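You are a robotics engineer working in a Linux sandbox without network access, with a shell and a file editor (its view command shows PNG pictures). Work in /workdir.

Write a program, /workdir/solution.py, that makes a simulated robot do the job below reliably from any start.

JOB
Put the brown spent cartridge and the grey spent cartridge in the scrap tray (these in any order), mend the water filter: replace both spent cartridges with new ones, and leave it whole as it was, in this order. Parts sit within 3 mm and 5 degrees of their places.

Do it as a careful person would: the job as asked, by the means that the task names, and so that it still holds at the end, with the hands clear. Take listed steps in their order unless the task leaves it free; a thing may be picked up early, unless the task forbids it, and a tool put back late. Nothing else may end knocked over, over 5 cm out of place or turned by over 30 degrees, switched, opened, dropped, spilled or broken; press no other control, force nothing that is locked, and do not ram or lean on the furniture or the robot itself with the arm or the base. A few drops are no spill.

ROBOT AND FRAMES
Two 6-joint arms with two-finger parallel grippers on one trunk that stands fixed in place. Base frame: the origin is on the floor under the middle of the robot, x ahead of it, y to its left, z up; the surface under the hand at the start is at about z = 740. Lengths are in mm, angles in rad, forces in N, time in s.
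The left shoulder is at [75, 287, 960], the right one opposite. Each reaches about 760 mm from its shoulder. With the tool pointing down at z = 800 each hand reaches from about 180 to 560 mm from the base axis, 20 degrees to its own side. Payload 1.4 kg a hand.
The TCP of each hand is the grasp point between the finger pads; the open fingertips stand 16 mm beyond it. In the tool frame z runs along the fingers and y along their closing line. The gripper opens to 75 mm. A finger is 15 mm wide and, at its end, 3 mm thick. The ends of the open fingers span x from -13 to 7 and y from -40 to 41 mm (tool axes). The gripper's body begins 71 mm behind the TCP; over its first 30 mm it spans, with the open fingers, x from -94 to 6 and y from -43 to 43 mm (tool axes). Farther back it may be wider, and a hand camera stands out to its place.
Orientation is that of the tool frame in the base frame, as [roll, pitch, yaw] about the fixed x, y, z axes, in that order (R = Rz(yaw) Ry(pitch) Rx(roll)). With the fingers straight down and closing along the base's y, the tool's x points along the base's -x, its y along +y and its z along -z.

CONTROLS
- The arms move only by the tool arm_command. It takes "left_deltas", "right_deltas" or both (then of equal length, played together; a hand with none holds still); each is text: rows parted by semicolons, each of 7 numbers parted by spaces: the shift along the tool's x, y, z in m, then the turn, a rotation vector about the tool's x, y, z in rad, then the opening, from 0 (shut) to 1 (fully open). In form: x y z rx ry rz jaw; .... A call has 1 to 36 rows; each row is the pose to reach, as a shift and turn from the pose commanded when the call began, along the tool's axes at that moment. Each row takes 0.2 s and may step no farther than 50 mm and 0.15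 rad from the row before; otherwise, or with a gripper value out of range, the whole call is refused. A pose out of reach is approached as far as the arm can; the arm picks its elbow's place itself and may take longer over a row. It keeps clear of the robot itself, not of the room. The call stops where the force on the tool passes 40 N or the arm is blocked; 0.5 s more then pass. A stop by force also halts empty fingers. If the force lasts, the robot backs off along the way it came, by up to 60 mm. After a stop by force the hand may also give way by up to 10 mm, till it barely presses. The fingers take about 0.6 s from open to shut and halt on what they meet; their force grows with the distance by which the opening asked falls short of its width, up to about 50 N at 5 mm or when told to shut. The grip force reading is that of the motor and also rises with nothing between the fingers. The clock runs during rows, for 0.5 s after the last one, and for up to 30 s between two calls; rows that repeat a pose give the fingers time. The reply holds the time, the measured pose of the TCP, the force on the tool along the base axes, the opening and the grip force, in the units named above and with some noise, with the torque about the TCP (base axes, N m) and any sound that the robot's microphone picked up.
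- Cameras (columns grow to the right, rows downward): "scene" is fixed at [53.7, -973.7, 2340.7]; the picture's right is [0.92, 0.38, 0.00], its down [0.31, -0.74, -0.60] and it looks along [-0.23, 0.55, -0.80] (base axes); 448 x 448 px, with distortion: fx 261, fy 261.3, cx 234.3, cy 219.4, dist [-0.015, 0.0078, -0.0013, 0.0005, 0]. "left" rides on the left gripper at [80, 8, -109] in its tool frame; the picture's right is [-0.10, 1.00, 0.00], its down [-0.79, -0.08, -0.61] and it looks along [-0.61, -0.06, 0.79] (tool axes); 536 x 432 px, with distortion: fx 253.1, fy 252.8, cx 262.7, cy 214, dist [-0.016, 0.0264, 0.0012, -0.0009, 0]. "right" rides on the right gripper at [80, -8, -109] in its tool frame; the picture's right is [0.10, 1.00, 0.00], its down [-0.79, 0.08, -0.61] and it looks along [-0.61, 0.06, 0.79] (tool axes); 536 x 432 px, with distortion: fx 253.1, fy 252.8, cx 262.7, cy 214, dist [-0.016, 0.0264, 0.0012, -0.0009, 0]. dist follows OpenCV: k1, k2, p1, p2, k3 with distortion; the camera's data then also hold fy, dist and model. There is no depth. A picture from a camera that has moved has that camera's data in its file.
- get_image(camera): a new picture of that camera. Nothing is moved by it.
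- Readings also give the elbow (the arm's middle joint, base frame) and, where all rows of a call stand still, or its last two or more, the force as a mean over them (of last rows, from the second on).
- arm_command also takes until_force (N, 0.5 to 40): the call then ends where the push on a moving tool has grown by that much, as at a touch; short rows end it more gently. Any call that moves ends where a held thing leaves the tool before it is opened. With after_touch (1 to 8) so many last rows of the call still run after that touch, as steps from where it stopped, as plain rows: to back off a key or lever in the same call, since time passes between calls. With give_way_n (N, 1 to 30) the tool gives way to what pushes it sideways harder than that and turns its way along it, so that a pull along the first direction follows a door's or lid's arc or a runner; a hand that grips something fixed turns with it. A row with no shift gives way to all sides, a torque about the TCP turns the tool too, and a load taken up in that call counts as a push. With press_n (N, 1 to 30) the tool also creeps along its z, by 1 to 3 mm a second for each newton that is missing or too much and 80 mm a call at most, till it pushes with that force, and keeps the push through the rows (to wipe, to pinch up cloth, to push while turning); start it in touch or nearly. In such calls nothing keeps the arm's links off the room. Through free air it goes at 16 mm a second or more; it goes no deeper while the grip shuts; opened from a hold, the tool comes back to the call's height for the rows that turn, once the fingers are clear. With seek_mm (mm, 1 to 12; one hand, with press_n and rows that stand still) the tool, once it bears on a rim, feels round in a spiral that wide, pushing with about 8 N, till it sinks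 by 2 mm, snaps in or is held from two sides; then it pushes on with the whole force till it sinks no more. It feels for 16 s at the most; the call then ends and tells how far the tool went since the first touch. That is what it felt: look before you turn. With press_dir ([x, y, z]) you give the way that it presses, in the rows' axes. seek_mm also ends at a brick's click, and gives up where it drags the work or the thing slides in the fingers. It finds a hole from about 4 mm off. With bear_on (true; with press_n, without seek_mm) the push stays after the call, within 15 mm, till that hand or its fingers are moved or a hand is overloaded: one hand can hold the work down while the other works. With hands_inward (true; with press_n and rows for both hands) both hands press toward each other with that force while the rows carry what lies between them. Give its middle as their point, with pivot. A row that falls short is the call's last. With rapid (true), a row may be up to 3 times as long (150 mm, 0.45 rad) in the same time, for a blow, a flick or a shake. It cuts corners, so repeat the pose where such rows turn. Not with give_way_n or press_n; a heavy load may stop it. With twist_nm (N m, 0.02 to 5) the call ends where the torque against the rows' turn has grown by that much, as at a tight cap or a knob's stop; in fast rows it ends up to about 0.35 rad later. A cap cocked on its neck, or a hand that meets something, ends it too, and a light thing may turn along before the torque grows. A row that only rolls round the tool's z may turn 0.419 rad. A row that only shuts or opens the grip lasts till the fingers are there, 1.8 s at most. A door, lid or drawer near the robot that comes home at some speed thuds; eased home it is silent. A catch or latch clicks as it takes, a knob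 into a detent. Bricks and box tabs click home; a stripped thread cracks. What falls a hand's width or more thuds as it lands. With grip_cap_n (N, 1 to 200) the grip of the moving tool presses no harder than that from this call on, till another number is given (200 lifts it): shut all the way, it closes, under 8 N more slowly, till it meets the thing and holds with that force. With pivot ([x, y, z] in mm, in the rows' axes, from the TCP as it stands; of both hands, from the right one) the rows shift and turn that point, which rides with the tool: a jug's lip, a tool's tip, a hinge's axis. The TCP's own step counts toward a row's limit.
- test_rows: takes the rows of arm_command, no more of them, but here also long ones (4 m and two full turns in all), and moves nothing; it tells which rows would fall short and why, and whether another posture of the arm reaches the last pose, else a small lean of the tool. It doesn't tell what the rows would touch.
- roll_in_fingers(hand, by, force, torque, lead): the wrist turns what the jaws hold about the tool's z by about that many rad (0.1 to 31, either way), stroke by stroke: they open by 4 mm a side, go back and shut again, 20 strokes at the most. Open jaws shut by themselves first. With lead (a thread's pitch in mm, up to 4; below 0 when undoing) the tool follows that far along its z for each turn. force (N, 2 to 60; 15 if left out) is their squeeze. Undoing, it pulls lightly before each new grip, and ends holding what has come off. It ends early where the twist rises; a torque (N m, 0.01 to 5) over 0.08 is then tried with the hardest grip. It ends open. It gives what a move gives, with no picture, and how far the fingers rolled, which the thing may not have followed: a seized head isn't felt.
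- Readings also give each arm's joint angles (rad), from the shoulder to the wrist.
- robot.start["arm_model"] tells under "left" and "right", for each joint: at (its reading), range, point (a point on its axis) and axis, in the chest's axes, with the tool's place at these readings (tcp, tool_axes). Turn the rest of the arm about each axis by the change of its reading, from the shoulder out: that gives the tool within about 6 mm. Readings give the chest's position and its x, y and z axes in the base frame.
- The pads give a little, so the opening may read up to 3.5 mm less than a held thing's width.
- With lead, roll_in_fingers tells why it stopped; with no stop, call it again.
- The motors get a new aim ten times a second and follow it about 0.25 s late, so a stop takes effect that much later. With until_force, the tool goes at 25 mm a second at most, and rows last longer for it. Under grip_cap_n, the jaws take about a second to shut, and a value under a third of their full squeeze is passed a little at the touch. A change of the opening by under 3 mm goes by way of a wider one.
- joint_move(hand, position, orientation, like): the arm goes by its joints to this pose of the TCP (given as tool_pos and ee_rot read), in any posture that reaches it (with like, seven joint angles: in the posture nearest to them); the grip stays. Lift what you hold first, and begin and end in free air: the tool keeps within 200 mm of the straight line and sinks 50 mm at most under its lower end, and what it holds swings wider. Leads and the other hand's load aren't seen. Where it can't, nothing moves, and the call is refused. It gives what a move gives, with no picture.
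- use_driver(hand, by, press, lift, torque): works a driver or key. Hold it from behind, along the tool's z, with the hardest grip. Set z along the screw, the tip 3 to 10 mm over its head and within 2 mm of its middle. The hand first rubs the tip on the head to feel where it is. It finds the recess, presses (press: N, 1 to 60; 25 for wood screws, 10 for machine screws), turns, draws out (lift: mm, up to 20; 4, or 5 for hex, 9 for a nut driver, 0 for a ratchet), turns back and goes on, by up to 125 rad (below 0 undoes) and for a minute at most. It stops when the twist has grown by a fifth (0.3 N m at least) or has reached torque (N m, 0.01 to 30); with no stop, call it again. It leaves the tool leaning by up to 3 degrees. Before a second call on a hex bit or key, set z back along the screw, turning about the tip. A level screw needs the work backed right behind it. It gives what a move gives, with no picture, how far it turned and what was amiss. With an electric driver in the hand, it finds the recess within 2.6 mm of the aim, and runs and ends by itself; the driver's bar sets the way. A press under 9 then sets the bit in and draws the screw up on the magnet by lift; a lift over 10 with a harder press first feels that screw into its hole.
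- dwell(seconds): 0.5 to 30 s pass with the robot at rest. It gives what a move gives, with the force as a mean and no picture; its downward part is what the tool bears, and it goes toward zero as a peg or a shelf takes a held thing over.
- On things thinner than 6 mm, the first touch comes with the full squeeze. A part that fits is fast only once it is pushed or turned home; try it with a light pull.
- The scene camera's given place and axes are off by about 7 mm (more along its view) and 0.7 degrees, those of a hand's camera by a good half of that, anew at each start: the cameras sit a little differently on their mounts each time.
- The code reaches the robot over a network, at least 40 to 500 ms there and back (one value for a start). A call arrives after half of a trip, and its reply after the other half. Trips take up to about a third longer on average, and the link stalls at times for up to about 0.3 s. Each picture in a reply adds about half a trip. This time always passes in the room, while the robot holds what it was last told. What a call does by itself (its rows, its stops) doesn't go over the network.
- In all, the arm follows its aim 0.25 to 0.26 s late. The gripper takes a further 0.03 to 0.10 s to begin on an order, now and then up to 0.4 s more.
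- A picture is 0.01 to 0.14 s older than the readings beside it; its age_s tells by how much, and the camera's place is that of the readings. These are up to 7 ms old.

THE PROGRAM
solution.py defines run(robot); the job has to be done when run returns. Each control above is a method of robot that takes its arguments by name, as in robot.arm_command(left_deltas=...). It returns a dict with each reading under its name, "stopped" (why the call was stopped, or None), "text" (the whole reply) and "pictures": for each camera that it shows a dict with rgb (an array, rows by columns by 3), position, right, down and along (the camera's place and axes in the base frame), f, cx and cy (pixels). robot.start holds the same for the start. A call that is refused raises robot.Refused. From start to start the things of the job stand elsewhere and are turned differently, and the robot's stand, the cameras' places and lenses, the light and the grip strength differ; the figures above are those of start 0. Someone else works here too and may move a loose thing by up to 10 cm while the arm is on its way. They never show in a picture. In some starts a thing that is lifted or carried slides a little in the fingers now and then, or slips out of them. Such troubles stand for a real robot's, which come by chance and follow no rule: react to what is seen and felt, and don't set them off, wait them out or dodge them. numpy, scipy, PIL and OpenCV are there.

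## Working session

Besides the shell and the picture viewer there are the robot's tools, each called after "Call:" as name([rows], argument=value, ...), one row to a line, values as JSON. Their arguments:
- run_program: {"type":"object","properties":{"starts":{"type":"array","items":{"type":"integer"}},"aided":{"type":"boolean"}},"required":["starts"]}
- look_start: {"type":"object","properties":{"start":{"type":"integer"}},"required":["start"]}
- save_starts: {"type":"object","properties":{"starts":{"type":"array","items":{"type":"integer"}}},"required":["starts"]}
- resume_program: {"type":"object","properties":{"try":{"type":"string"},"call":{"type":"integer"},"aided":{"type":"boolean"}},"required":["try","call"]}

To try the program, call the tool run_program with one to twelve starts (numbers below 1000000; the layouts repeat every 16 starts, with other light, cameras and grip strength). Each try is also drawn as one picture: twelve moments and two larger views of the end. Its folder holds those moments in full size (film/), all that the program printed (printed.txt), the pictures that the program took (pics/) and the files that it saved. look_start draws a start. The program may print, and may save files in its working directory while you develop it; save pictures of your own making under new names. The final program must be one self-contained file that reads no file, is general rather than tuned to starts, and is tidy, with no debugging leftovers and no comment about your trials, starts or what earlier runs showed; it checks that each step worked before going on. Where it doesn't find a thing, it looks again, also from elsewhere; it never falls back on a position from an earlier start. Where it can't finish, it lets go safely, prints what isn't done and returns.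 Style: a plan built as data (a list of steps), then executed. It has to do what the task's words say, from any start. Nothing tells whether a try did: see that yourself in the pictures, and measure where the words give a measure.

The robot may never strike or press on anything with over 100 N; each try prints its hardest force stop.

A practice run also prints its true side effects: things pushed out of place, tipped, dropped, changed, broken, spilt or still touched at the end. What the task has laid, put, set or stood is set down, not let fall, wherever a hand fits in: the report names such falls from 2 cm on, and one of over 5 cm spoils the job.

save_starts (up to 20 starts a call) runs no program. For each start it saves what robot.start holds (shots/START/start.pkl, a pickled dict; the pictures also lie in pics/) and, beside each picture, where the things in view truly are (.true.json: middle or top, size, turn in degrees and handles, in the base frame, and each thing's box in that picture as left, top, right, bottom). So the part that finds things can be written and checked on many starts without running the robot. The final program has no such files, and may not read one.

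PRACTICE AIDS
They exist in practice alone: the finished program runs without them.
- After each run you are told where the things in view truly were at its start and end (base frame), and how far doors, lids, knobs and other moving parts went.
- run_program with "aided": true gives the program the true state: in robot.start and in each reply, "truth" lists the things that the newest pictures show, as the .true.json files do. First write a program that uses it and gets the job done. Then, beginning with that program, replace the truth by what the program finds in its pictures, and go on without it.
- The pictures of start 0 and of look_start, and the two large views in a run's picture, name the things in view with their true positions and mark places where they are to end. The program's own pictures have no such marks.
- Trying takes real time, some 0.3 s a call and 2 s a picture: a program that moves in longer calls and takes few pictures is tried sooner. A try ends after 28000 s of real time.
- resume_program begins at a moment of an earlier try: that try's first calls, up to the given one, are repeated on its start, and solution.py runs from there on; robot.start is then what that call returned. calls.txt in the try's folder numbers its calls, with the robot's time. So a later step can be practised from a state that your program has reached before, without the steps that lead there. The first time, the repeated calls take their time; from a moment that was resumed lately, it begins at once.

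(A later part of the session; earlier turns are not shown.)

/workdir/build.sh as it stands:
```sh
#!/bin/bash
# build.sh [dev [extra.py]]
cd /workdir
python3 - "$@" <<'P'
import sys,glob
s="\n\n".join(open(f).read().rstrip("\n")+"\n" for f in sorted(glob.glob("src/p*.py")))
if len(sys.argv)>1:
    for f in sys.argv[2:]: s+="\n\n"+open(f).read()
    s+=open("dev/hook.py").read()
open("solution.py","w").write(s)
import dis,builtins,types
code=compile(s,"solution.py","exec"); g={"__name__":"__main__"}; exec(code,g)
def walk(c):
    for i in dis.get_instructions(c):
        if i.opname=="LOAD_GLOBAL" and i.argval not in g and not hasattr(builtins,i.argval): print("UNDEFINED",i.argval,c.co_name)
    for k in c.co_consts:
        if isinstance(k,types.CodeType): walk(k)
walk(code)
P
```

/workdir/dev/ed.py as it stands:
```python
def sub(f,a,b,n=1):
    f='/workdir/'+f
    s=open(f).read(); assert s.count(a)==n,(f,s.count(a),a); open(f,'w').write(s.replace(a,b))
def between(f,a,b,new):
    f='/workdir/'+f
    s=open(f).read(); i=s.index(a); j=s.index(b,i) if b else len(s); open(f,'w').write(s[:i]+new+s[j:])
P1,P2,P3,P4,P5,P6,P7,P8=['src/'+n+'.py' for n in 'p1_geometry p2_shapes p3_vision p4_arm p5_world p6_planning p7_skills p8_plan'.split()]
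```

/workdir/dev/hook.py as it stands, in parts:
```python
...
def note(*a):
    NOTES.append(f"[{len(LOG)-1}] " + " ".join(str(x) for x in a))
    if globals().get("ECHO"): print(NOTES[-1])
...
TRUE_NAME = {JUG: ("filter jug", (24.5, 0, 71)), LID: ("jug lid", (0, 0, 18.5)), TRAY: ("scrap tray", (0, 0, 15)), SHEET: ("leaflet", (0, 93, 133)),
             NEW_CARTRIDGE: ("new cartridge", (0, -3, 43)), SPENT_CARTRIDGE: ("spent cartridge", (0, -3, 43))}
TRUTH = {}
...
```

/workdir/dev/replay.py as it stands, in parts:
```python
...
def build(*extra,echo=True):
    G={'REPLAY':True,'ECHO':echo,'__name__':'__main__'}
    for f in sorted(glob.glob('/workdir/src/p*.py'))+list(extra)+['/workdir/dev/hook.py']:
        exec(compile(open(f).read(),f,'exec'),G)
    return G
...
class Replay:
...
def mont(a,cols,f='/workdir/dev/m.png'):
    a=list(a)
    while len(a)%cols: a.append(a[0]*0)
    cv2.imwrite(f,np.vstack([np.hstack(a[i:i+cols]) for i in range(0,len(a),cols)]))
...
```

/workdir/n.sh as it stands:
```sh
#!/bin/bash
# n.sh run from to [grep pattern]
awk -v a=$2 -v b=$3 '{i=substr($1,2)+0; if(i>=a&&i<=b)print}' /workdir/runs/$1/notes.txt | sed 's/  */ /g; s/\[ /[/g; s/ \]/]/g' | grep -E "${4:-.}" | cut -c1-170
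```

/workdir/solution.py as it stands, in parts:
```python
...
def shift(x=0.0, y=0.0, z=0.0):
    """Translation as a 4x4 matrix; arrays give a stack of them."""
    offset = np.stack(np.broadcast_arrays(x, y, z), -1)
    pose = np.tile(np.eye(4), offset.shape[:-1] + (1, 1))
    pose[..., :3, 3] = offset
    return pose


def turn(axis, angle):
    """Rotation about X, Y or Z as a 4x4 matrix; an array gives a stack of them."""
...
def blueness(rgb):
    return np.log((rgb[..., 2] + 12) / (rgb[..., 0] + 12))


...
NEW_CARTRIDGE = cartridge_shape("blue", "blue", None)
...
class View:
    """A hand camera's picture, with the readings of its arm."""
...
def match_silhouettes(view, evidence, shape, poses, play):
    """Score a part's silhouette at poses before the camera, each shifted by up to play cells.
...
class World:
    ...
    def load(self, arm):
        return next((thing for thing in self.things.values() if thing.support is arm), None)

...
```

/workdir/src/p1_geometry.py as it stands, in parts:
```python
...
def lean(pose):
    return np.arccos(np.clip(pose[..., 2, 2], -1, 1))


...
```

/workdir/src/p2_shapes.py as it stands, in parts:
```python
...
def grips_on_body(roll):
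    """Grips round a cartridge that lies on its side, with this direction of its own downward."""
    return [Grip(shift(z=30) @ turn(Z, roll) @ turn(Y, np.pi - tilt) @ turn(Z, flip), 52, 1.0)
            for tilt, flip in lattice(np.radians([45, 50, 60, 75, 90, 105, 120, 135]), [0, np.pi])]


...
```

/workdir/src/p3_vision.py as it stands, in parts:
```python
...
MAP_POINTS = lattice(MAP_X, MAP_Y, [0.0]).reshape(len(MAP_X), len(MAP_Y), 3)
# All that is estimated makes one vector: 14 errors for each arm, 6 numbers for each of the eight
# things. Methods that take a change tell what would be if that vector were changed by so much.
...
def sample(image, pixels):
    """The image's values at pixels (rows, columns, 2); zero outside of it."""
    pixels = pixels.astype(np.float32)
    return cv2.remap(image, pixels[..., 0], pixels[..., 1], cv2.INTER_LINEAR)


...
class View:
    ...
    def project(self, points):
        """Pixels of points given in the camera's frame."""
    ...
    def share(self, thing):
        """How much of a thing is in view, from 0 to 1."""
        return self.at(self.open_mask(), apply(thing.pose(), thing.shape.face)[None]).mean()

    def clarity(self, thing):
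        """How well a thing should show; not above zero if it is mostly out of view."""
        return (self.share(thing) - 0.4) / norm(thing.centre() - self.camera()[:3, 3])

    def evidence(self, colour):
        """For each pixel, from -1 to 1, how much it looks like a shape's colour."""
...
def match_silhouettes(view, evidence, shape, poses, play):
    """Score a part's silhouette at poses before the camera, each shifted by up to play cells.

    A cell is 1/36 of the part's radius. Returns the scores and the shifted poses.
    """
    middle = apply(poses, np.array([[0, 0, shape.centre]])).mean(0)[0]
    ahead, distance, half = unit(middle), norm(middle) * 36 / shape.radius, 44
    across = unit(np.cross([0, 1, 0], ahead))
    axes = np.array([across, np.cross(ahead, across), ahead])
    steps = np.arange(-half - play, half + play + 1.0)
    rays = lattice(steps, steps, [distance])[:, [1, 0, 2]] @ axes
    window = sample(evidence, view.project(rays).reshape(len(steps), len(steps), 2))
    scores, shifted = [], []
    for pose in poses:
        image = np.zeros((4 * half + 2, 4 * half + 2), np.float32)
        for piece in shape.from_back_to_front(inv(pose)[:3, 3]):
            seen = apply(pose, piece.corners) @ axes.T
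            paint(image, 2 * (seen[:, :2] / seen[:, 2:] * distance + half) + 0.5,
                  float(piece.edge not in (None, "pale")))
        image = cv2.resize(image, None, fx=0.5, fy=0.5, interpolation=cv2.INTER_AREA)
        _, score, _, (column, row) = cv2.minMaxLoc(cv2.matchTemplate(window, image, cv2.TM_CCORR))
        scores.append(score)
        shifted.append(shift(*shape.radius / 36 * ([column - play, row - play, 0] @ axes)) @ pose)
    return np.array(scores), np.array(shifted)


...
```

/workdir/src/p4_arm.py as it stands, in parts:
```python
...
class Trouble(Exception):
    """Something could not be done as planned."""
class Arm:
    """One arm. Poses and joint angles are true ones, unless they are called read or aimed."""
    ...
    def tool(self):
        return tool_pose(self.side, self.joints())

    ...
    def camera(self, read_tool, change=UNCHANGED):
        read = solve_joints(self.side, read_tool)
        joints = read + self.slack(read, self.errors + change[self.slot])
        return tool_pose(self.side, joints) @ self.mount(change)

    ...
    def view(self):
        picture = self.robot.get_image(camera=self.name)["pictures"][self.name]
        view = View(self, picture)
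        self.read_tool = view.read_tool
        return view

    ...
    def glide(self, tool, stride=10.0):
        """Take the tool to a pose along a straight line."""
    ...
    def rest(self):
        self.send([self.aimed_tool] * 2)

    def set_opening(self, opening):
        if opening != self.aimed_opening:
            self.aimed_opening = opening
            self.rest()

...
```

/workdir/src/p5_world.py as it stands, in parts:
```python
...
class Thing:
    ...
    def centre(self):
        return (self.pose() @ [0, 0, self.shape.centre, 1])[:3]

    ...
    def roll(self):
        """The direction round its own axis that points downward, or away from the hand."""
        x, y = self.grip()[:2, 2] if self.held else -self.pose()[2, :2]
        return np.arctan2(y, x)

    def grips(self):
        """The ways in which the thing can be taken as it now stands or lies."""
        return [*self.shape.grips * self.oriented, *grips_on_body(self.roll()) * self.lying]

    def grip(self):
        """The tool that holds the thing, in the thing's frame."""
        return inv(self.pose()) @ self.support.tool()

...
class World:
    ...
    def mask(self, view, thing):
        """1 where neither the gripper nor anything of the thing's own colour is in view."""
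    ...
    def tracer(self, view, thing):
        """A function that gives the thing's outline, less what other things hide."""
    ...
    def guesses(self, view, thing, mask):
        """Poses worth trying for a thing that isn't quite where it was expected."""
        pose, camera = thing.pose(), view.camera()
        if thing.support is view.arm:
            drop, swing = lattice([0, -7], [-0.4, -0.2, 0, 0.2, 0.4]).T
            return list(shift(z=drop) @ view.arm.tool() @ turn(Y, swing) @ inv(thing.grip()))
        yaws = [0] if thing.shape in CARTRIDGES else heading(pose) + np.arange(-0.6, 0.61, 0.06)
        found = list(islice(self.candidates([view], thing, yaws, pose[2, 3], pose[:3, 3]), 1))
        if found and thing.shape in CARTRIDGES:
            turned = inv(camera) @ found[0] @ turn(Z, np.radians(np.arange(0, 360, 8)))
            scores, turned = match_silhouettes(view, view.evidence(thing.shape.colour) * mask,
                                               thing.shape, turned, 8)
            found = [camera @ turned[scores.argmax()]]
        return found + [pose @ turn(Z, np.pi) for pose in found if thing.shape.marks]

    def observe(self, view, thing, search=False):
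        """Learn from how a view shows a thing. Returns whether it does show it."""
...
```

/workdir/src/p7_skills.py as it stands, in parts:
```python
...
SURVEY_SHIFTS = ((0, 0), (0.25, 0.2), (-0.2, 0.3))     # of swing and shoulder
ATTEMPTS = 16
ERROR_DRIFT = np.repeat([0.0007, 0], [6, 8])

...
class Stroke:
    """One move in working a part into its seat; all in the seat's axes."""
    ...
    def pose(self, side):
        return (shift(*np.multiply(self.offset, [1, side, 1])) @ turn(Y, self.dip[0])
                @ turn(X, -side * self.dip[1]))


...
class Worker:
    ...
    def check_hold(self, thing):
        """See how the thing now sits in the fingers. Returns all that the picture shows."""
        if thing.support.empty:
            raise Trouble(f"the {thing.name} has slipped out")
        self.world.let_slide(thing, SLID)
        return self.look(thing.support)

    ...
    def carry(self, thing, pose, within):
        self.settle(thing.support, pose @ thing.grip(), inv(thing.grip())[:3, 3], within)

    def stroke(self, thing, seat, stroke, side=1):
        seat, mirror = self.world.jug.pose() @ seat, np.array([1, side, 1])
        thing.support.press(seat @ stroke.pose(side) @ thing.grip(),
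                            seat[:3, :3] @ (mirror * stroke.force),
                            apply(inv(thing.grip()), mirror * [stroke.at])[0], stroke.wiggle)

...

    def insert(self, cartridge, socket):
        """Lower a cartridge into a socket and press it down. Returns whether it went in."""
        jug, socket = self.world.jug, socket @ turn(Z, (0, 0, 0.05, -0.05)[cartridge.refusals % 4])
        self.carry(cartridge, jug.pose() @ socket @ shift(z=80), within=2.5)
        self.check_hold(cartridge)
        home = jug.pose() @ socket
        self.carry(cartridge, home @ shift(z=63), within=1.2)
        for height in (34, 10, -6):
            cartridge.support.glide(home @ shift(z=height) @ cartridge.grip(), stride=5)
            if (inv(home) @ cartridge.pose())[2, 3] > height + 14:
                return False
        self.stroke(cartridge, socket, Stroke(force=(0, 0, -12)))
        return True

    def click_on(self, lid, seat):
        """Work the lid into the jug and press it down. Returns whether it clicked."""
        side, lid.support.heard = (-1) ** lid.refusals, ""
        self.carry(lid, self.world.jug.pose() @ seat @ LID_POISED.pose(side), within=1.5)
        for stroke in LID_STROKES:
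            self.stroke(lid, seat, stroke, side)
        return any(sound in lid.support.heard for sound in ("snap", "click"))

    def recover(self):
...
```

```bash
cd /workdir && ./n.sh 031_start20 88 103 "see|LOC|RELOC" | cut -c1-130; echo; ./n.sh 031_start20 136 203 | grep -v "tray\|spent\|see . lid" | cut -c1-140
```

```text
[88] see r 150/167 d246 x10 o1 tray [286.4 299.1 756.3] 136.6 lean 0.5 | err [-21.6 6.1 1.3] 1.6 tilt 0
[88] see r 63/67 d278 x6 o1 front spent [346.2 314.8 788.] -103.9 lean 0.2 | err [-21.8 7.8 1.] 1.1 tilt 0
[88] see r 109/118 d208 x5 o1 rear spent [281.4 242.3 788.5] 60.3 lean 0.4 | err [-19.6 5.3 1.5] 0.3 tilt 0
[88] LOCATE first new cartridge
[90] see r 84/92 d338 x3 o1 front spent [346.4 314.5 787.8] -103.9 lean 0.3 | err [-21.6 7.5 0.8] 1.1 tilt 0
[90] see r 70/71 d270 x3 o0 first new c [471.6 152.5 782.8] -0.0 lean 0.1 | err [-15.4 9.5 -0.2] 40.0 tilt 0
[92] see r 106/119 d444 x2 o1 tray [286. 298.7 756.] 136.6 lean 0.4 | err [-22. 5.7 1.] 1.6 tilt 0
[92] see r 57/65 d437 x1 o1 front spent [346.6 314.7 787.9] -103.9 lean 0.3 | err [-21.4 7.7 0.9] 1.1 tilt 0
[92] see r 56/58 d406 x0 o1 rear spent [281.3 242.5 788.6] 60.3 lean 0.4 | err [-19.7 5.5 1.6] 0.3 tilt 0
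[92] see r 68/82 d320 x2 o0 first new c [471.7 152.6 782.7] -0.0 lean 0.1 | err [-15.3 9.6 -0.3] 40.0 tilt 0
[95] see l 124/184 d542 x1 o1 jug [424. -73.8 810.9] -22.7 lean 0.3 | err [-9. 8.2 -0.1] 1.3 tilt 0
[95] see l 35/48 d443 x1 o0 first new c [471.7 152.6 782.7] -0.0 lean 0.1 | err [-15.3 9.6 -0.3] 40.0 tilt 0
[95] see l 46/46 d613 x0 o0 second new [629.7 -44.9 782.4] 0.0 lean 0.0 | err [-14.3 13.1 -0.6] -55.0 tilt 0
[97] see l 30/33 d629 x8 o1 lid [651.7 -299.8 757.1] -44.7 lean 0.4 | err [-2.3 14.2 -0.9] 1.3 tilt 0
[97] see l 62/82 d293 x2 o0 first new c [472.2 152.3 782.6] -0.0 lean 0.1 | err [-14.8 9.3 -0.4] 40.0 tilt 0
[100] see r 177/177 d428 x2 o1 jug [424.6 -73.9 811.] -22.7 lean 0.3 | err [-8.4 8.1 0.] 1.3 tilt 0
[100] see r 120/129 d528 x3 o1 tray [286.4 298.8 756.] 136.6 lean 0.5 | err [-21.6 5.8 1.] 1.6 tilt 0
[100] see r 66/72 d551 x0 o1 front spent [347. 315. 787.9] -103.9 lean 0.3 | err [-21. 8. 0.9] 1.1 tilt 0
[100] see r 69/77 d493 x0 o1 rear spent [281.8 242.6 788.6] 60.4 lean 0.4 | err [-19.2 5.6 1.6] 0.4 tilt 0
[100] see r 53/69 d512 x0 o0 first new c [472.2 152.4 782.6] -0.0 lean 0.1 | err [-14.8 9.4 -0.4] 40.0 tilt 0
[100] see r 41/41 d567 x1 o0 second new [630.2 -45. 782.4] 0.0 lean 0.0 | err [-13.8 13. -0.6] -55.0 tilt 0
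[103] see l 109/145 d613 x3 o1 lid [651.7 -299.6 757.1] -44.7 lean 0.4 | err [-2.3 14.4 -0.9] 1.3 tilt 0
[103] see l 58/65 d369 x1 o1 rear spent [281.7 242.5 788.6] 60.4 lean 0.4 | err [-19.3 5.5 1.6] 0.4 tilt 0
[103] RELOCATED first new c [469.3 152.6 782.6] -38.2 lean 0.1 | err [-17.7 9.6 -0.4] 1.8 tilt 0
[103] see l 81/83 d291 x0 o1 first new c [469.3 152.6 782.6] -38.2 lean 0.1 | err [-17.7 9.6 -0.4] 1.8 tilt 0
[103] see l 66/67 d404 x1 o0 second new [630.2 -44.6 782.4] -0.0 lean 0.0 | err [-13.8 13.4 -0.6] -55.0 tilt 0

[136] RELOCATED second new [633.8 -44.2 782.] 55.9 lean 0.1 | err [-10.2 13.8 -1.] 0.9 tilt 0
[136] see r 87/92 d265 x1 o1 second new [633.7 -44.5 781.8] 55.5 lean 0.1 | err [-10.3 13.5 -1.2] 0.5 tilt 0
[136] best_hold 15.6 left 1
[136] best_hold 16.3 left 769
[136] PICK left second new cartridge w34 tilt 50 head 107 t=287.7
[140] see l 86/100 d376 x1 o1 lid [652. -300. 757.3] -44.7 lean 0.4 | err [-2. 14. -0.7] 1.3 tilt 0
[140] see l 103/103 d206 x4 o1 second new [635.3 -45.6 781.6] 55.5 lean 0.2 | err [-8.7 12.4 -1.4] 0.5 tilt 0
[141] glide l [628.5 -42.5 845.5] miss [0.7 -0.7 6.5] [-0.3 -0.5 -0.3] F [-1.3 0.7 -0.8] w 64.1
[142] glide l [628.5 -42.5 845.5] miss [-0.7 -0.3 1.7] [-0.1 0.2 0.] F [-2.4 2.1 0.7] w 64.1
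[143] see l 87/98 d366 x1 o1 lid [652.2 -300.3 757.3] -44.8 lean 0.5 | err [-1.8 13.7 -0.7] 1.2 tilt 0
[143] see l 102/102 d188 x2 o1 second new [635.7 -45.7 781.4] 55.5 lean 0.2 | err [-8.3 12.3 -1.6] 0.5 tilt 0
[144] glide l [628.9 -42.6 821.3] miss [-0. -0.2 1.6] [0. 0.2 0.] F [-0.8 0. 0.7] w 64.1
[146] glide l [629.5 -42.9 868.8] miss [-4. 1.6 -9.1] [0.9 1.4 -0.1] F [-1.7 0.7 -2.1] w 32.8
[147] see l 76/90 d374 x2 o1 lid [652.3 -300.5 757.4] -44.8 lean 0.5 | err [-1.7 13.5 -0.6] 1.2 tilt 0
[147] see l 62/66 d171 x0 o1 second new [631.4 -44.6 821.6] 55.4 lean 1.2 | err [-6.6 11.4 -1.4] 0.4 tilt 2
[147] PLACE left second new cartridge jug [57.5 0. 45.] lean 0
[149] see l 193/204 d290 x7 o1 jug [424.8 -74. 811.5] -22.6 lean 0.4 | err [-8.2 8. 0.5] 1.4 tilt 0
[149] see l 82/97 d469 x2 o1 lid [652.3 -300.4 757.4] -44.8 lean 0.5 | err [-1.7 13.6 -0.6] 1.2 tilt 0
[149] see l 61/66 d170 x0 o1 second new [455.1 -84.5 938.8] -22.1 lean 2.1 | err [-6.9 9.5 2.8] -0.1 tilt 3
[150] glide l [457.3 -82.6 945.9] miss [-0.7 3.8 -11.5] [1.8 1.1 0.3] F [-1.8 1.4 -2.8] w 32.8
[151] glide l [457.3 -82.6 945.9] miss [-1.9 0.8 -2.7] [0.1 0.3 0.1] F [3.2 -1.8 -0.3] w 32.8
[152] glide l [457.3 -82.6 945.9] miss [-0.8 0.8 0.6] [-0. 0.1 0.1] F [-1.4 1.3 -1.7] w 32.8
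[153] see l 336/375 d260 x4 o1 jug [424.3 -73.8 811.5] -22.6 lean 0.5 | err [-8.7 8.2 0.5] 1.4 tilt 0
[153] see l 66/85 d450 x1 o1 lid [652.4 -300.4 757.4] -44.8 lean 0.5 | err [-1.6 13.6 -0.6] 1.2 tilt 0
[153] see l 59/64 d231 x1 o1 first new c [370.3 -54.4 829.9] -23.5 lean 0.7 | err [-10.7 7.6 1.9] 1.5 tilt 0
[153] see l 62/66 d170 x0 o1 second new [455.3 -88.7 908.8] -22.5 lean 0.5 | err [-7.7 10.3 1.8] -0.5 tilt 1
[154] glide l [456.8 -82.7 928.9] miss [0.6 0.1 1.9] [0.1 -0. 0.1] F [1.8 -1.4 -0.6] w 32.8
[155] glide l [456.8 -82.7 928.9] miss [0.2 0.2 0.4] [0.1 -0. 0.1] F [2.9 -1.5 0.] w 32.8
[156] glide l [456.5 -82.8 899.9] miss [-0.8 0.5 4.7] [0. 0.2 0.] F [-1.1 -0.2 0.7] w 32.8
[157] glide l [456.3 -82.8 875.9] miss [-2.2 0.6 17.6] [-1.2 0.6 -0.1] F [1.3 2.1 4.2] w 32.8
[158] glide l [454.1 -82.2 985.7] miss [-0.8 2.9 -4.5] [0.7 0.4 0.3] F [-7.3 5.3 -4.8] w 32.8
[158] TROUBLE the second new cartridge did not go home
[159] PLACE left second new cartridge jug [57.5 0. 45.] lean 0
[161] see l 188/195 d293 x0 o1 jug [423.4 -75.2 811.6] -22.7 lean 0.5 | err [-9.6 6.8 0.6] 1.3 tilt 0
[161] see l 76/96 d471 x2 o1 lid [652.3 -300.4 757.4] -44.8 lean 0.5 | err [-1.7 13.6 -0.6] 1.2 tilt 0
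[161] see l 62/66 d170 x0 o1 second new [453.6 -86. 944.4] -22.4 lean 1.2 | err [-7.4 10. 1.4] -0.4 tilt 2
[162] glide l [456.2 -84.1 945.8] miss [-0.7 2.8 -9.7] [1. 1.2 0.1] F [3.9 -2.5 -0.8] w 32.8
[163] glide l [456.2 -84.1 945.8] miss [-1.7 2.1 -7.1] [0.8 0.8 0.] F [-0.5 -0.3 -1.7] w 32.8
[164] glide l [456.2 -84.1 945.8] miss [0.8 0.8 0.] [0. -0.2 0.2] F [3.8 -2.2 -0.5] w 32.8
[165] see l 341/373 d260 x1 o1 jug [423.5 -74.5 811.6] -22.7 lean 0.5 | err [-9.5 7.5 0.6] 1.3 tilt 0
[165] see l 69/88 d449 x1 o1 lid [652.3 -300.4 757.3] -44.8 lean 0.5 | err [-1.7 13.6 -0.7] 1.2 tilt 0
[165] see l 63/63 d230 x0 o1 first new c [369.8 -55.3 829.7] -23.5 lean 0.7 | err [-11.2 6.7 1.7] 1.5 tilt 0
[165] see l 61/66 d170 x0 o1 second new [455.5 -89.9 908.3] -22.4 lean 0.3 | err [-8.5 10.1 1.3] -0.4 tilt 1
[166] glide l [456.2 -83.6 928.8] miss [0.6 0.5 1.7] [-0. -0.5 0.2] F [2.9 -2.3 -0.8] w 32.8
[167] glide l [456.2 -83.6 928.8] miss [0.1 0.1 2.] [-0.2 -0.4 0.1] F [1.8 -0.8 -1.3] w 32.8
[168] glide l [456.2 -83.6 928.8] miss [-0.6 -0.2 3.6] [-0.1 -0.2 -0.] F [-3.2 0.7 -2.1] w 32.8
[169] glide l [456.2 -83.6 928.8] miss [-0. -0.5 3.9] [-0.2 -0.4 0.] F [0.4 -0.6 -0.4] w 32.8
[170] glide l [456.2 -83.6 928.8] miss [-0.3 0.3 0.5] [-0. 0.2 0.] F [-2.1 1.7 -2.7] w 32.8
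[171] glide l [455.9 -83.7 899.8] miss [-0.8 1. 0.3] [0.4 0.5 0.1] F [-0.1 0.3 0.3] w 32.8
[172] glide l [455.7 -83.7 875.8] miss [-0.2 1.5 17.1] [-1.1 1.3 -0.2] F [3.8 1.8 6.5] w 32.8
[173] glide l [455.4 -82.2 985.7] miss [-1.1 2.8 -5.1] [0.9 0.2 0.3] F [-3.1 1.8 -2.2] w 32.8
[173] TROUBLE the second new cartridge did not go home
[174] PLACE left second new cartridge jug [57.5 0. 45.] lean 0
[176] see l 190/199 d290 x0 o1 jug [423.7 -75. 811.6] -22.7 lean 0.5 | err [-9.3 7. 0.6] 1.3 tilt 0
[176] see l 76/92 d469 x1 o1 lid [652.3 -300.4 757.3] -44.8 lean 0.5 | err [-1.7 13.6 -0.7] 1.2 tilt 0
[176] see l 61/66 d170 x0 o1 second new [451.8 -86.6 942.2] -22.3 lean 1.5 | err [-7.2 9.4 1.2] -0.3 tilt 2
[177] glide l [456.3 -83.9 945.8] miss [-1.7 3.1 -9.5] [1.3 1.2 0.] F [3.6 -1.8 -0.5] w 32.8
[178] glide l [456.3 -83.9 945.8] miss [-0.2 2.1 -4.4] [0.4 0.3 0.4] F [2.2 -0.8 -0.9] w 32.8
[179] glide l [456.3 -83.9 945.8] miss [0. 0.8 -1.] [0.1 0.1 0.3] F [-0.1 1.1 -1.7] w 32.8
[180] see l 305/349 d257 x1 o1 jug [423.4 -74.4 811.6] -22.6 lean 0.5 | err [-9.6 7.6 0.6] 1.4 tilt 0
[180] see l 65/79 d453 x1 o1 lid [652.3 -300.4 757.3] -44.8 lean 0.5 | err [-1.7 13.6 -0.7] 1.2 tilt 0
[180] see l 55/56 d227 x0 o1 first new c [369.8 -55.1 829.5] -23.5 lean 0.7 | err [-11.2 6.9 1.5] 1.5 tilt 0
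[180] see l 60/66 d170 x0 o1 second new [455. -89.8 907.8] -19.5 lean 0.6 | err [-8. 10.2 1.8] -0.5 tilt 1
[181] glide l [456. -83.3 928.9] miss [1.4 -0.6 3.3] [-0.1 -0.2 0.3] F [2.7 -0.7 0.2] w 32.8
[182] glide l [456. -83.3 928.9] miss [-0.2 0.2 -2.2] [0.1 0.1 0.3] F [2.3 -2.4 -0.3] w 32.8
[183] glide l [456. -83.3 928.9] miss [0.2 0.3 2.7] [-0. -0.1 -0.1] F [2.7 -2.1 -0.3] w 32.8
[184] glide l [456. -83.3 928.9] miss [0.3 0. 2.4] [-0. -0.1 -0.1] F [0.4 1.2 -0.9] w 32.8
[185] glide l [456. -83.3 928.9] miss [0. -0.8 2.3] [-0.1 -0.3 -0.2] F [0.5 0.2 -0.7] w 32.8
[186] glide l [455.7 -83.4 899.9] miss [-1.3 0.7 0.9] [0.3 -0.2 0.] F [0.8 -0.5 0.5] w 32.8
[187] glide l [455.5 -83.5 875.9] miss [-0.2 1.8 18.6] [-1.4 0.9 0.] F [3.9 1. 7.2] w 32.8
[188] glide l [455.3 -81.7 985.7] miss [-1.3 2.4 -4.5] [0.6 0.1 0.2] F [-2.1 1.8 -1.6] w 32.8
[188] TROUBLE the second new cartridge did not go home
[189] PLACE left second new cartridge jug [57.5 0. 45.] lean 0
[191] see l 193/199 d291 x0 o1 jug [424.1 -74.8 811.6] -22.7 lean 0.5 | err [-8.9 7.2 0.6] 1.3 tilt 0
[191] see l 76/93 d470 x0 o1 lid [652.3 -300.4 757.3] -44.8 lean 0.5 | err [-1.7 13.6 -0.7] 1.2 tilt 0
[191] see l 62/66 d170 x0 o1 second new [451.9 -87.3 942.9] -22.2 lean 1.6 | err [-7.1 9.7 1.9] -0.2 tilt 2
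[192] glide l [457. -83.8 945.8] miss [-1.4 2. -2.3] [1.1 0.4 0.5] F [-0.5 -0.9 -0.7] w 32.8
[193] glide l [457. -83.8 945.8] miss [-1.2 0.6 -5.1] [0.4 0.3 0.] F [1.9 -1.3 -0.2] w 32.8
[194] glide l [457. -83.8 945.8] miss [0.2 -0.6 -0.2] [-0.1 -0.1 -0.1] F [1.2 -0.4 -0.5] w 32.8
[195] see l 347/376 d260 x2 o1 jug [425. -73.7 811.6] -22.5 lean 0.5 | err [-8. 8.3 0.6] 1.5 tilt 0
[195] see l 70/90 d442 x3 o1 lid [652.3 -300.4 757.3] -44.8 lean 0.6 | err [-1.7 13.6 -0.7] 1.2 tilt 0
[195] see l 61/62 d231 x1 o1 first new c [371.2 -54.7 829.4] -23.4 lean 0.7 | err [-9.8 7.3 1.4] 1.6 tilt 0
[195] see l 61/65 d171 x0 o1 second new [455. -92. 908.3] -25.7 lean 0.7 | err [-6. 11. 1.3] -0.7 tilt 1
[196] glide l [457.7 -82.7 928.9] miss [0.2 -0.4 0.5] [-0.1 0.3 -0.3] F [1.3 -0.9 -0.2] w 32.8
[197] glide l [457.4 -82.8 899.9] miss [-0.1 0.9 0.6] [0.2 0.5 0.] F [1. -1. -0.3] w 32.8
[198] glide l [457.2 -82.9 875.9] miss [-1.2 0.7 4.] [0.1 0.5 0.] F [0.1 -0.3 0.2] w 32.8
[199] glide l [457. -82.9 859.9] miss [-1. 0.7 6.4] [0.3 0.6 0.1] F [0.4 0.1 1.5] w 32.8
[200] stroke [-4.7 0.9 -4.2] [-0. 1. -0.3] F [-3.5 2.2 9.7] 
[201] glide l [454.5 -80.7 860.6] miss [0.7 -1. 5.6] [-0.8 -0.4 -0.3] F [-3. 2.1 -0.9] w 32.8
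[203] glide l [456.6 -82.3 914.] miss [-0.5 0.3 -5.3] [0.3 0.4 -0.] F [-1.4 1.5 -1.7] w 62.9
```

```bash
cd /workdir/dev && cat > t_or.py <<'E'
from replay import *
G=build(echo=False); rb=Replay(sys.argv[1],int(sys.argv[2])); out=[]
def after(r,w,view,thing,mask):
    if thing.shape is G['NEW_CARTRIDGE'] and not thing.held and r and np.linalg.norm(thing.centre()-view.camera()[:3,3])<340:
        P=np.linalg.inv(view.camera())@r[0]; c=view.project((P@[0,0,60,1])[:3]).astype(int)
        k=5;im=cv2.resize(view.rgb.clip(0,255).astype(np.uint8)[...,::-1],None,fx=k,fy=k,interpolation=cv2.INTER_CUBIC)
        for u in view.project(G['apply'](P,w.tracer(view,thing)(P)[0])): cv2.circle(im,tuple(((u+.5)*k).astype(int)),1,(0,255,0),-1)
        im=cv2.getRectSubPix(im,(400,400),tuple((c*k).astype(float)))[::-1,::-1].copy()
        cv2.putText(im,f"{len(G['LOG'])-1} {np.degrees(G['heading'](r[0])):.0f}",(3,14),0,.5,(0,255,255));out.append(im)
G['wrap'](G['World'],'guesses',after=after)
try: G['run'](rb)
except End: pass
mont(out[:12],4)
E
python3 t_or.py 031_start20 137 >/dev/null
```

```text
(no output)
```

View /workdir/dev/m.png

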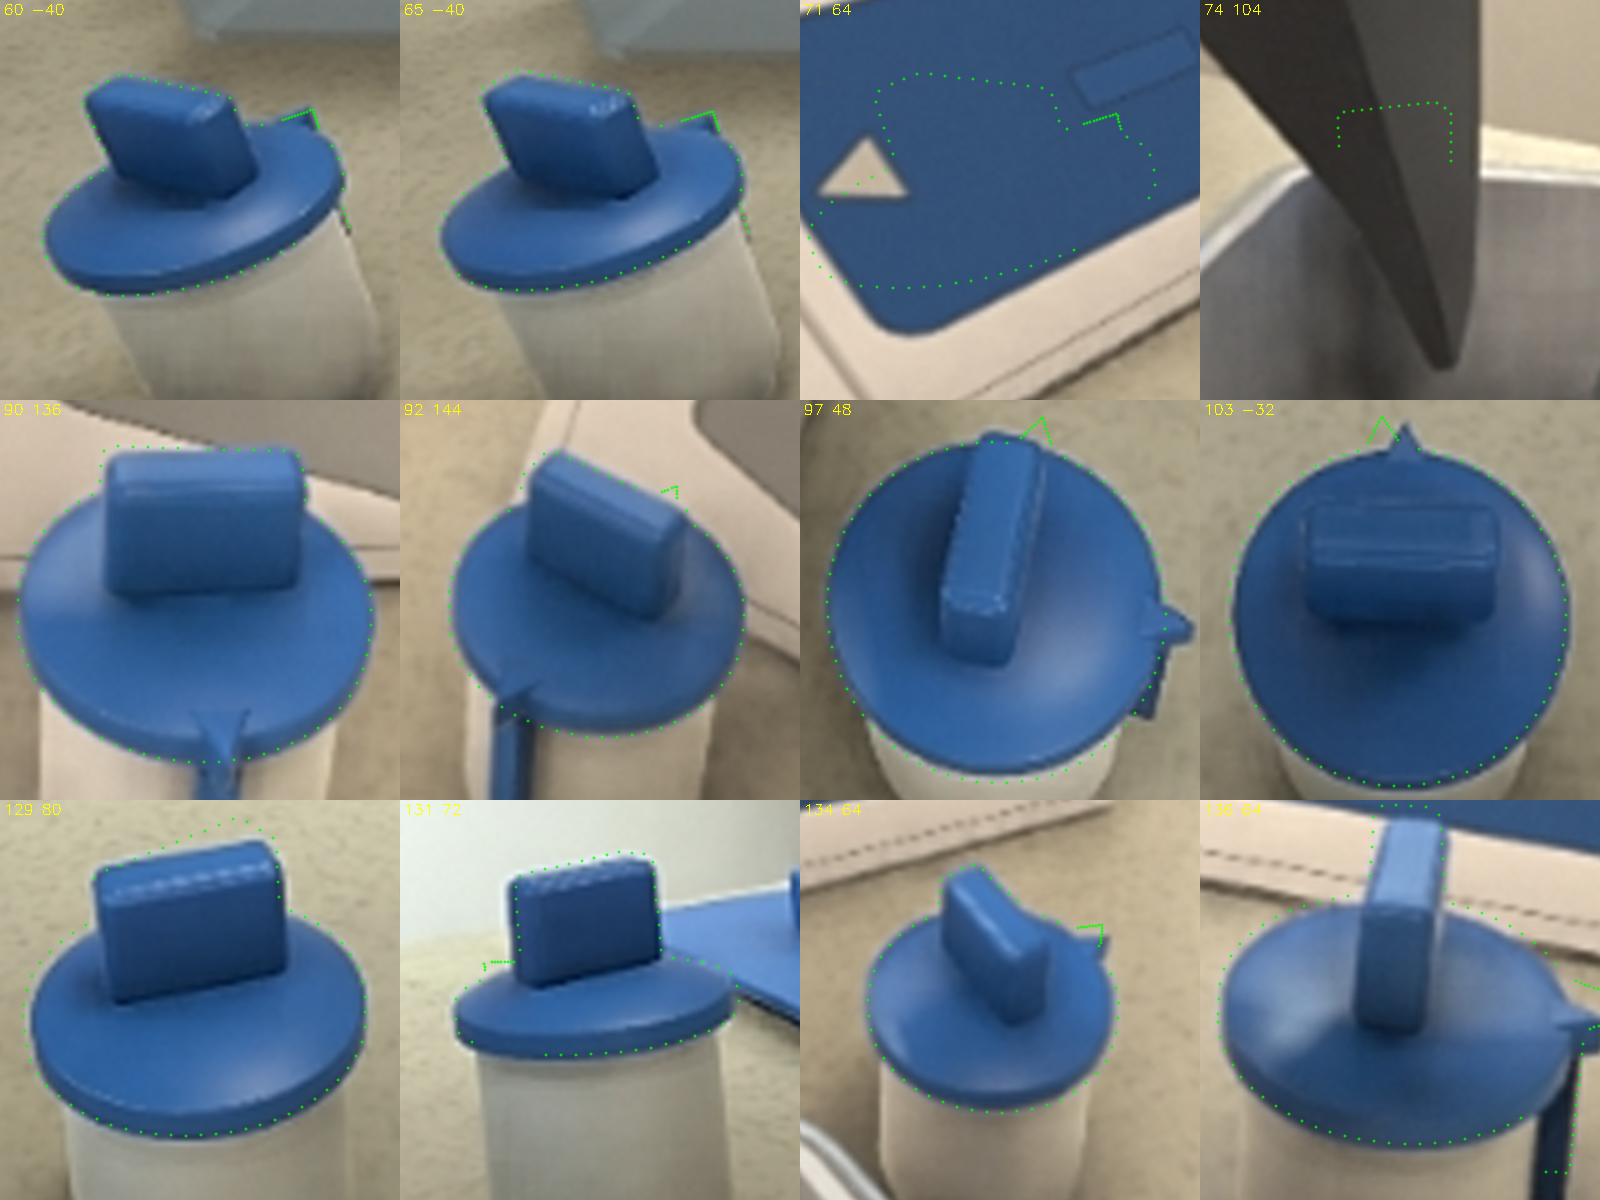

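```bash
cd /workdir/dev && cat > t_or2.py <<'E'
from replay import *
G=build(echo=False); rb=Replay('031_start20',137); V={}
G['wrap'](G['Arm'],'view',after=lambda r,a:V.update({len(G['LOG'])-1:r}))
try: G['run'](rb)
except End: pass
w=G['LAST']['worker'].world;out=[]
for ev in (0,1):
  for i,n in ((90,2),(92,2),(97,2),(136,3)):
    view,thing=V[i],w.cartridges[n]
    P=np.linalg.inv(view.camera())@thing.pose()
    f=G['fit_outline'](view,w.tracer(view,thing),w.mask(view,thing),P,np.diag(G['HANDLED']**2/4),(5,3,2));P=f.pose
    if ev: print(i,{k:(f.matched.count(p),f.visible.count(p)) for k,p in thing.shape.pieces.items()})
    c=view.project((P@[0,-15,45,1])[:3]).astype(int)
    src=np.dstack([127+127*view.evidence('blue')*w.mask(view,thing)]*3) if ev else view.rgb
    k=4;im=cv2.resize(src.clip(0,255).astype(np.uint8)[...,::-1],None,fx=k,fy=k,interpolation=cv2.INTER_CUBIC)
    for u in view.project(G['apply'](P,w.tracer(view,thing)(P)[0])): cv2.circle(im,tuple(((u+.5)*k).astype(int)),1,(0,255,0),-1)
    im=cv2.getRectSubPix(im,(320,360),tuple((c*k).astype(float)))[::-1,::-1].copy();out.append(im)
mont(out,4)
E
python3 t_or2.py | tail -4
```

```text
90 {'body': (0, 0), 'rib': (0, 0), 'cap': (0, 0), 'pointer': (0, 0), 'tab': (0, 0)}
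92 {'body': (0, 0), 'rib': (0, 0), 'cap': (0, 0), 'pointer': (0, 0), 'tab': (0, 0)}
97 {'body': (0, 0), 'rib': (0, 0), 'cap': (0, 0), 'pointer': (0, 0), 'tab': (0, 0)}
136 {'body': (0, 0), 'rib': (13, 16), 'cap': (44, 48), 'pointer': (19, 19), 'tab': (9, 9)}
```

View /workdir/dev/m.png

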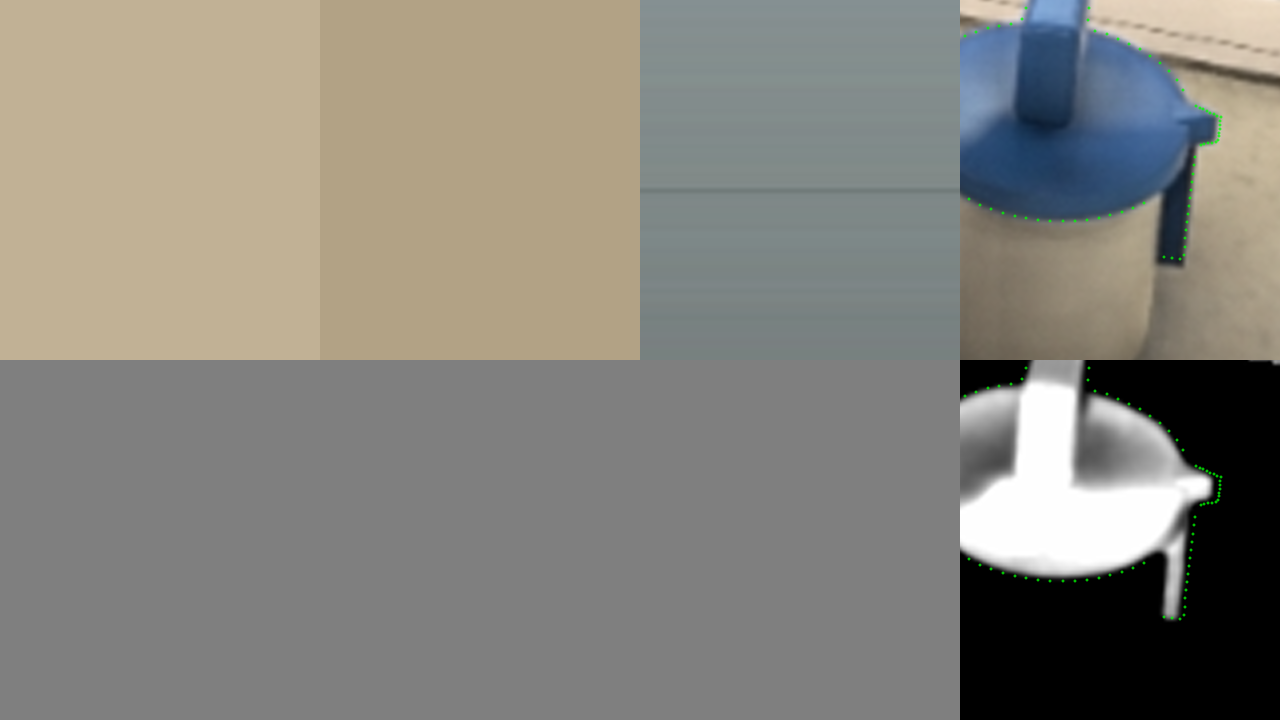

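```bash
cd /workdir/dev && cat > mk_spin.py <<'E'
from replay import *
import io,contextlib
D=[]
for run in sys.argv[1:]:
    G={'REPLAY':True,'ECHO':False,'__name__':'__main__'};exec(compile(open(f'/workdir/runs/{run}/solution.py').read(),'s','exec'),G)
    def after(r,w,view,t,*a,**k):
        if r and t.shape is G['NEW_CARTRIDGE'] and t.support is None and np.linalg.norm(t.centre()-view.camera()[:3,3])<340:
            ts=[u for u in G['LOG'][-1][2].get('truth',[]) if 'new cartridge' in u['name'] and 'centre' in u]
            if not ts: return
            u=min(ts,key=lambda u:np.linalg.norm(t.centre()-u['centre']))
            if np.linalg.norm(t.centre()-u['centre'])>45: return
            P=t.pose()@G['turn'](2,np.radians(u['yaw'])-G['heading'](t.pose()))
            D.append(dict(run=run,i=len(G['LOG'])-1,pic=view.lens,table=view.arm.table_colour,mask=w.mask(view,t),P=np.linalg.inv(view.camera())@P))
    G['wrap'](G['World'],'observe',after=after)
    with contextlib.redirect_stdout(io.StringIO()):
        try: G['run'](Replay(run))
        except End: pass
    print(run,len(D))
pickle.dump(D,open('spin.pkl','wb'))
E
python3 mk_spin.py 028_start17 029_start18 029_start21 029_start22 029_start23 031_start19 031_start20
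cat > t_spin.py <<'E'
from replay import *
import types
G=build(echo=False);globals().update({k:v for k,v in G.items() if not k.startswith('__')})
D=pickle.load(open('spin.pkl','rb'))
def ev(v,th,sc,lo,bl):
    s=cv2.GaussianBlur(v.rgb,(0,0),bl) if bl else v.rgb
    return np.clip((blueness(s)-blueness(v.arm.table_colour)-th)/sc,lo,1).astype(np.float32)
for var in [(.62,.25,-1,.7),(.62,.25,-.4,.7),(.5,.25,-1,.7),(.5,.25,-1,0),(.42,.2,-1,0),(.42,.2,-1,.7),(.5,.25,-.5,0),(.35,.2,-1,0.7)]:
    e=[]
    for d in D:
        v=View(types.SimpleNamespace(given_mount=np.eye(4),opening=0,table_colour=d['table']),d['pic'])
        a=np.radians(np.arange(3,363,8))
        s,_=match_silhouettes(v,ev(v,*var)*d['mask'],NEW_CARTRIDGE,shift(1,1,2)@d['P']@turn(Z,a),8)
        e.append((np.degrees(a[s.argmax()])+180)%360-180)
    e=np.abs(e);print(var,len(e),(e<14).sum(),(e>166).sum())
E
python3 t_spin.py
```

```text
028_start17 13
029_start18 31
029_start21 47
029_start22 75
029_start23 81
031_start19 100
031_start20 114
(0.62, 0.25, -1, 0.7) 114 73 10
(0.62, 0.25, -0.4, 0.7) 114 91 4
(0.5, 0.25, -1, 0.7) 114 91 5
(0.5, 0.25, -1, 0) 114 96 4
(0.42, 0.2, -1, 0) 114 101 3
(0.42, 0.2, -1, 0.7) 114 99 3
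(0.5, 0.25, -0.5, 0) 114 100 3
(0.35, 0.2, -1, 0.7) 114 108 3
```

```bash
cd /workdir/dev && python3 - <<'E'
s=open('t_spin.py').read()
i=s.index('def ev');j=s.index('    e=[]')
s=s[:i]+'''def ev(v,th,sc,lo,bl,dil):
    b=cv2.GaussianBlur(blueness(v.rgb),(0,0),bl)
    if dil: b=(b+cv2.dilate(b,np.ones((3,3))))/2 if dil==1 else cv2.dilate(b,cv2.getStructuringElement(cv2.MORPH_CROSS,(3,3)))
    return np.clip((b-blueness(v.arm.table_colour)-th)/sc,lo,1).astype(np.float32)
for var in [(.62,.25,-1,.7,0),(.62,.25,-1,.7,1),(.62,.25,-1,.7,2),(.55,.25,-1,.7,1),(.55,.25,-1,.7,2),(.55,.15,-1,.7,1),(.5,.15,-1,.7,1),(.55,.25,-.5,.7,1),(.55,.15,-.5,.7,1),(.62,.15,-.5,.7,1)]:
'''+s[j:]
open('t_spin.py','w').write(s)
E
python3 t_spin.py
```

```text
(0.62, 0.25, -1, 0.7, 0) 114 73 11
(0.62, 0.25, -1, 0.7, 1) 114 88 7
(0.62, 0.25, -1, 0.7, 2) 114 98 5
(0.55, 0.25, -1, 0.7, 1) 114 97 5
(0.55, 0.25, -1, 0.7, 2) 114 102 5
(0.55, 0.15, -1, 0.7, 1) 114 100 5
(0.5, 0.15, -1, 0.7, 1) 114 103 3
(0.55, 0.25, -0.5, 0.7, 1) 114 104 2
(0.55, 0.15, -0.5, 0.7, 1) 114 104 2
(0.62, 0.15, -0.5, 0.7, 1) 114 99 3
```

```bash
cd /workdir/dev && python3 - <<'E'
from ed import *
sub(P3,'''    window = sample(evidence, view.project(rays).reshape(len(steps), len(steps), 2))
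''','''    evidence = np.maximum(cv2.dilate(evidence, CROSS), -0.6)    # thin pieces fade in the blur
    window = sample(evidence, view.project(rays).reshape(len(steps), len(steps), 2))
''')
sub(P3,'# All that is estimated','CROSS = cv2.getStructuringElement(cv2.MORPH_CROSS, (3, 3))\n# All that is estimated')
sub(P5,'''        return [*self.shape.grips * self.oriented, *grips_on_body(self.roll()) * self.lying]
''','''        grips = list(self.shape.grips) if self.oriented else []
        return grips + grips_on_body(self.roll()) if self.lying else grips
''')
sub(P5,'''            if thing.support is view.arm:
                shown += [thing] * self.observe(view, thing, search=True)
            elif view.clarity(thing) > 0:
                loose = thing not in inside and not thing.held and lean(thing.pose()) < 0.1
                search = loose and (thing is wanted or view.share(thing) > 0.8)
                shown += [thing] * self.observe(view, thing, search)
''','''            in_hand = thing.support is view.arm
            standing = thing not in inside and not thing.held and lean(thing.pose()) < 0.1
            search = in_hand or standing and (thing is wanted or view.share(thing) > 0.8)
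            if (in_hand or view.clarity(thing) > 0) and self.observe(view, thing, search):
                shown.append(thing)
''')
between(P7,'    def insert(','    def click_on(','''    def insert(self, cartridge, socket):
        """Lower a cartridge, turn it till its rib finds the notch and press it down.

        Returns whether it went in.
        """
        def sinks(seat, height):
            goal = jug.pose() @ seat @ shift(z=height)
            cartridge.support.glide(goal @ cartridge.grip(), stride=5)
            return (inv(goal) @ cartridge.pose())[2, 3] < 12

        jug = self.world.jug
        self.carry(cartridge, jug.pose() @ socket @ shift(z=80), within=2.5)
        self.check_hold(cartridge)
        self.carry(cartridge, jug.pose() @ socket @ shift(z=63), within=1.2)
        if sinks(socket, 34):
            for seat in socket @ turn(Z, NOTCH_SEARCH):
                if sinks(seat, 9) and sinks(seat, -2):
                    self.stroke(cartridge, seat, Stroke(force=(0, 0, -12)))
                    return True
        return False

''')
sub(P7,'ATTEMPTS = 16\n','NOTCH_SEARCH = 0.035 * np.array([0, 1, -1, -2, 2, 3, -3, -4, 4])\nATTEMPTS = 16\n')
s=open('t_spin.py').read()
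i=s.index('for var');j=s.index('    e=[]')
open('t_spin.py','w').write((s[:i]+'for var in [0]:\n'+s[j:]).replace('ev(v,*var)','v.evidence("blue")'))
E
python3 t_spin.py; cd .. && ./build.sh dev
```

```text
0 114 99 4
```

Call:
run_program(starts=[23,20], aided=true)

```text
start 23: the program ran to its end; ended at 453 s after 251 calls; force stops 0; side effects: none; picture: runs/032_start23/film.png
truly, at the start (base frame, mm): spent cartridge middle [444.0, -74.0, 828.0], turned -66.0 degrees; scrap tray top [308.0, 293.0, 744.0], turned -45.0 degrees; spent cartridge middle [481.0, -157.0, 828.0], turned -66.0 degrees; filter jug middle [470.0, -125.0, 811.0], turned -66.0 degrees; new cartridge middle [492.0, 92.0, 783.0], turned -19.0 degrees; new cartridge middle [681.0, -83.0, 783.0], turned 156.0 degrees; jug lid middle [460.0, -103.0, 894.0], turned -66.0 degrees; scrap tray middle [308.0, 293.0, 755.0], turned -45.0 degrees
truly, at the end (base frame, mm): spent cartridge middle [368.0, 306.0, 787.0], turned -90.0 degrees; spent cartridge middle [296.0, 231.0, 787.0], turned -30.0 degrees; filter jug middle [471.0, -125.0, 811.0], turned -66.0 degrees; jug lid middle [461.0, -103.0, 894.0], turned -66.0 degrees; scrap tray middle [308.0, 293.0, 755.0], turned -45.0 degrees
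Done: take the lid off
Done: scrap the front spent cartridge
Done: scrap the rear spent cartridge
Done: seat a new cartridge in the front socket
Done: seat a new cartridge in the rear socket
Done: click the lid on

start 20: the program ran to its end; ended at 419 s after 205 calls; force stops 0; side effects: none; picture: runs/032_start20/film.png
truly, at the start (base frame, mm): spent cartridge middle [380.0, -61.0, 828.0], turned -24.0 degrees; scrap tray top [308.0, 293.0, 744.0], turned -45.0 degrees; spent cartridge middle [462.0, -98.0, 828.0], turned -24.0 degrees; filter jug middle [433.0, -82.0, 811.0], turned -24.0 degrees; new cartridge middle [487.0, 143.0, 783.0], turned -40.0 degrees; new cartridge middle [644.0, -58.0, 783.0], turned 55.0 degrees; jug lid middle [411.0, -72.0, 894.0], turned -24.0 degrees; scrap tray middle [308.0, 293.0, 755.0], turned -45.0 degrees; leaflet middle [701.0, 168.0, 873.0], turned -41.0 degrees
truly, at the end (base frame, mm): spent cartridge middle [368.0, 308.0, 787.0], turned -105.0 degrees; spent cartridge middle [299.0, 235.0, 787.0], turned 60.0 degrees; filter jug middle [434.0, -82.0, 811.0], turned -25.0 degrees; new cartridge middle [381.0, -61.0, 828.0], turned -25.0 degrees; new cartridge middle [463.0, -98.0, 828.0], turned -25.0 degrees; jug lid middle [411.0, -71.0, 894.0], turned -25.0 degrees; scrap tray middle [308.0, 293.0, 755.0], turned -45.0 degrees
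Done: take the lid off
Done: scrap the front spent cartridge
Done: scrap the rear spent cartridge
Done: seat a new cartridge in the front socket
Done: seat a new cartridge in the rear socket
Done: click the lid on
```

```bash
cd /workdir && cat > dev/x_drop.py <<'E'
# practice only: open the fingers while carrying, once for each listed thing
DROPS = ["front spent cartridge", "first new cartridge", "second new cartridge", "lid"]
_send, _place, DS = Arm.send, Worker.place, {}
def place(self, thing, *a):
    rng = DS.setdefault("rng", np.random.default_rng(int(abs(self.world.arms[0].given_mount[:3, :3].sum() * 1e7 + self.world.jug.local[0, 3] * 0)) % 100000 + SEED))
    if thing.name in DROPS and (thing.name != "lid" or a[0] is self.world.jug or LID_EARLY):
        DROPS.remove(thing.name); DS["at"] = thing.support, rng.uniform(0.1, 1.0)
    return _place(self, thing, *a)
def send(self, aims):
    if DS.get("at", [0])[0] is self:
        n = max(1, int(len(aims) * DS.pop("at")[1]))
        _send(self, aims[:n]); note("DROP", self.tool()[:3, 3])
        self.set_opening(min(self.opening + 25, 75)); self.rest(); self.set_opening(0)
        raise Trouble("practice drop")
    return _send(self, aims)
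Arm.send, Worker.place = send, place
SEED, LID_EARLY = 0, False
E
./build.sh dev dev/x_drop.py
```

```text
(no output)
```

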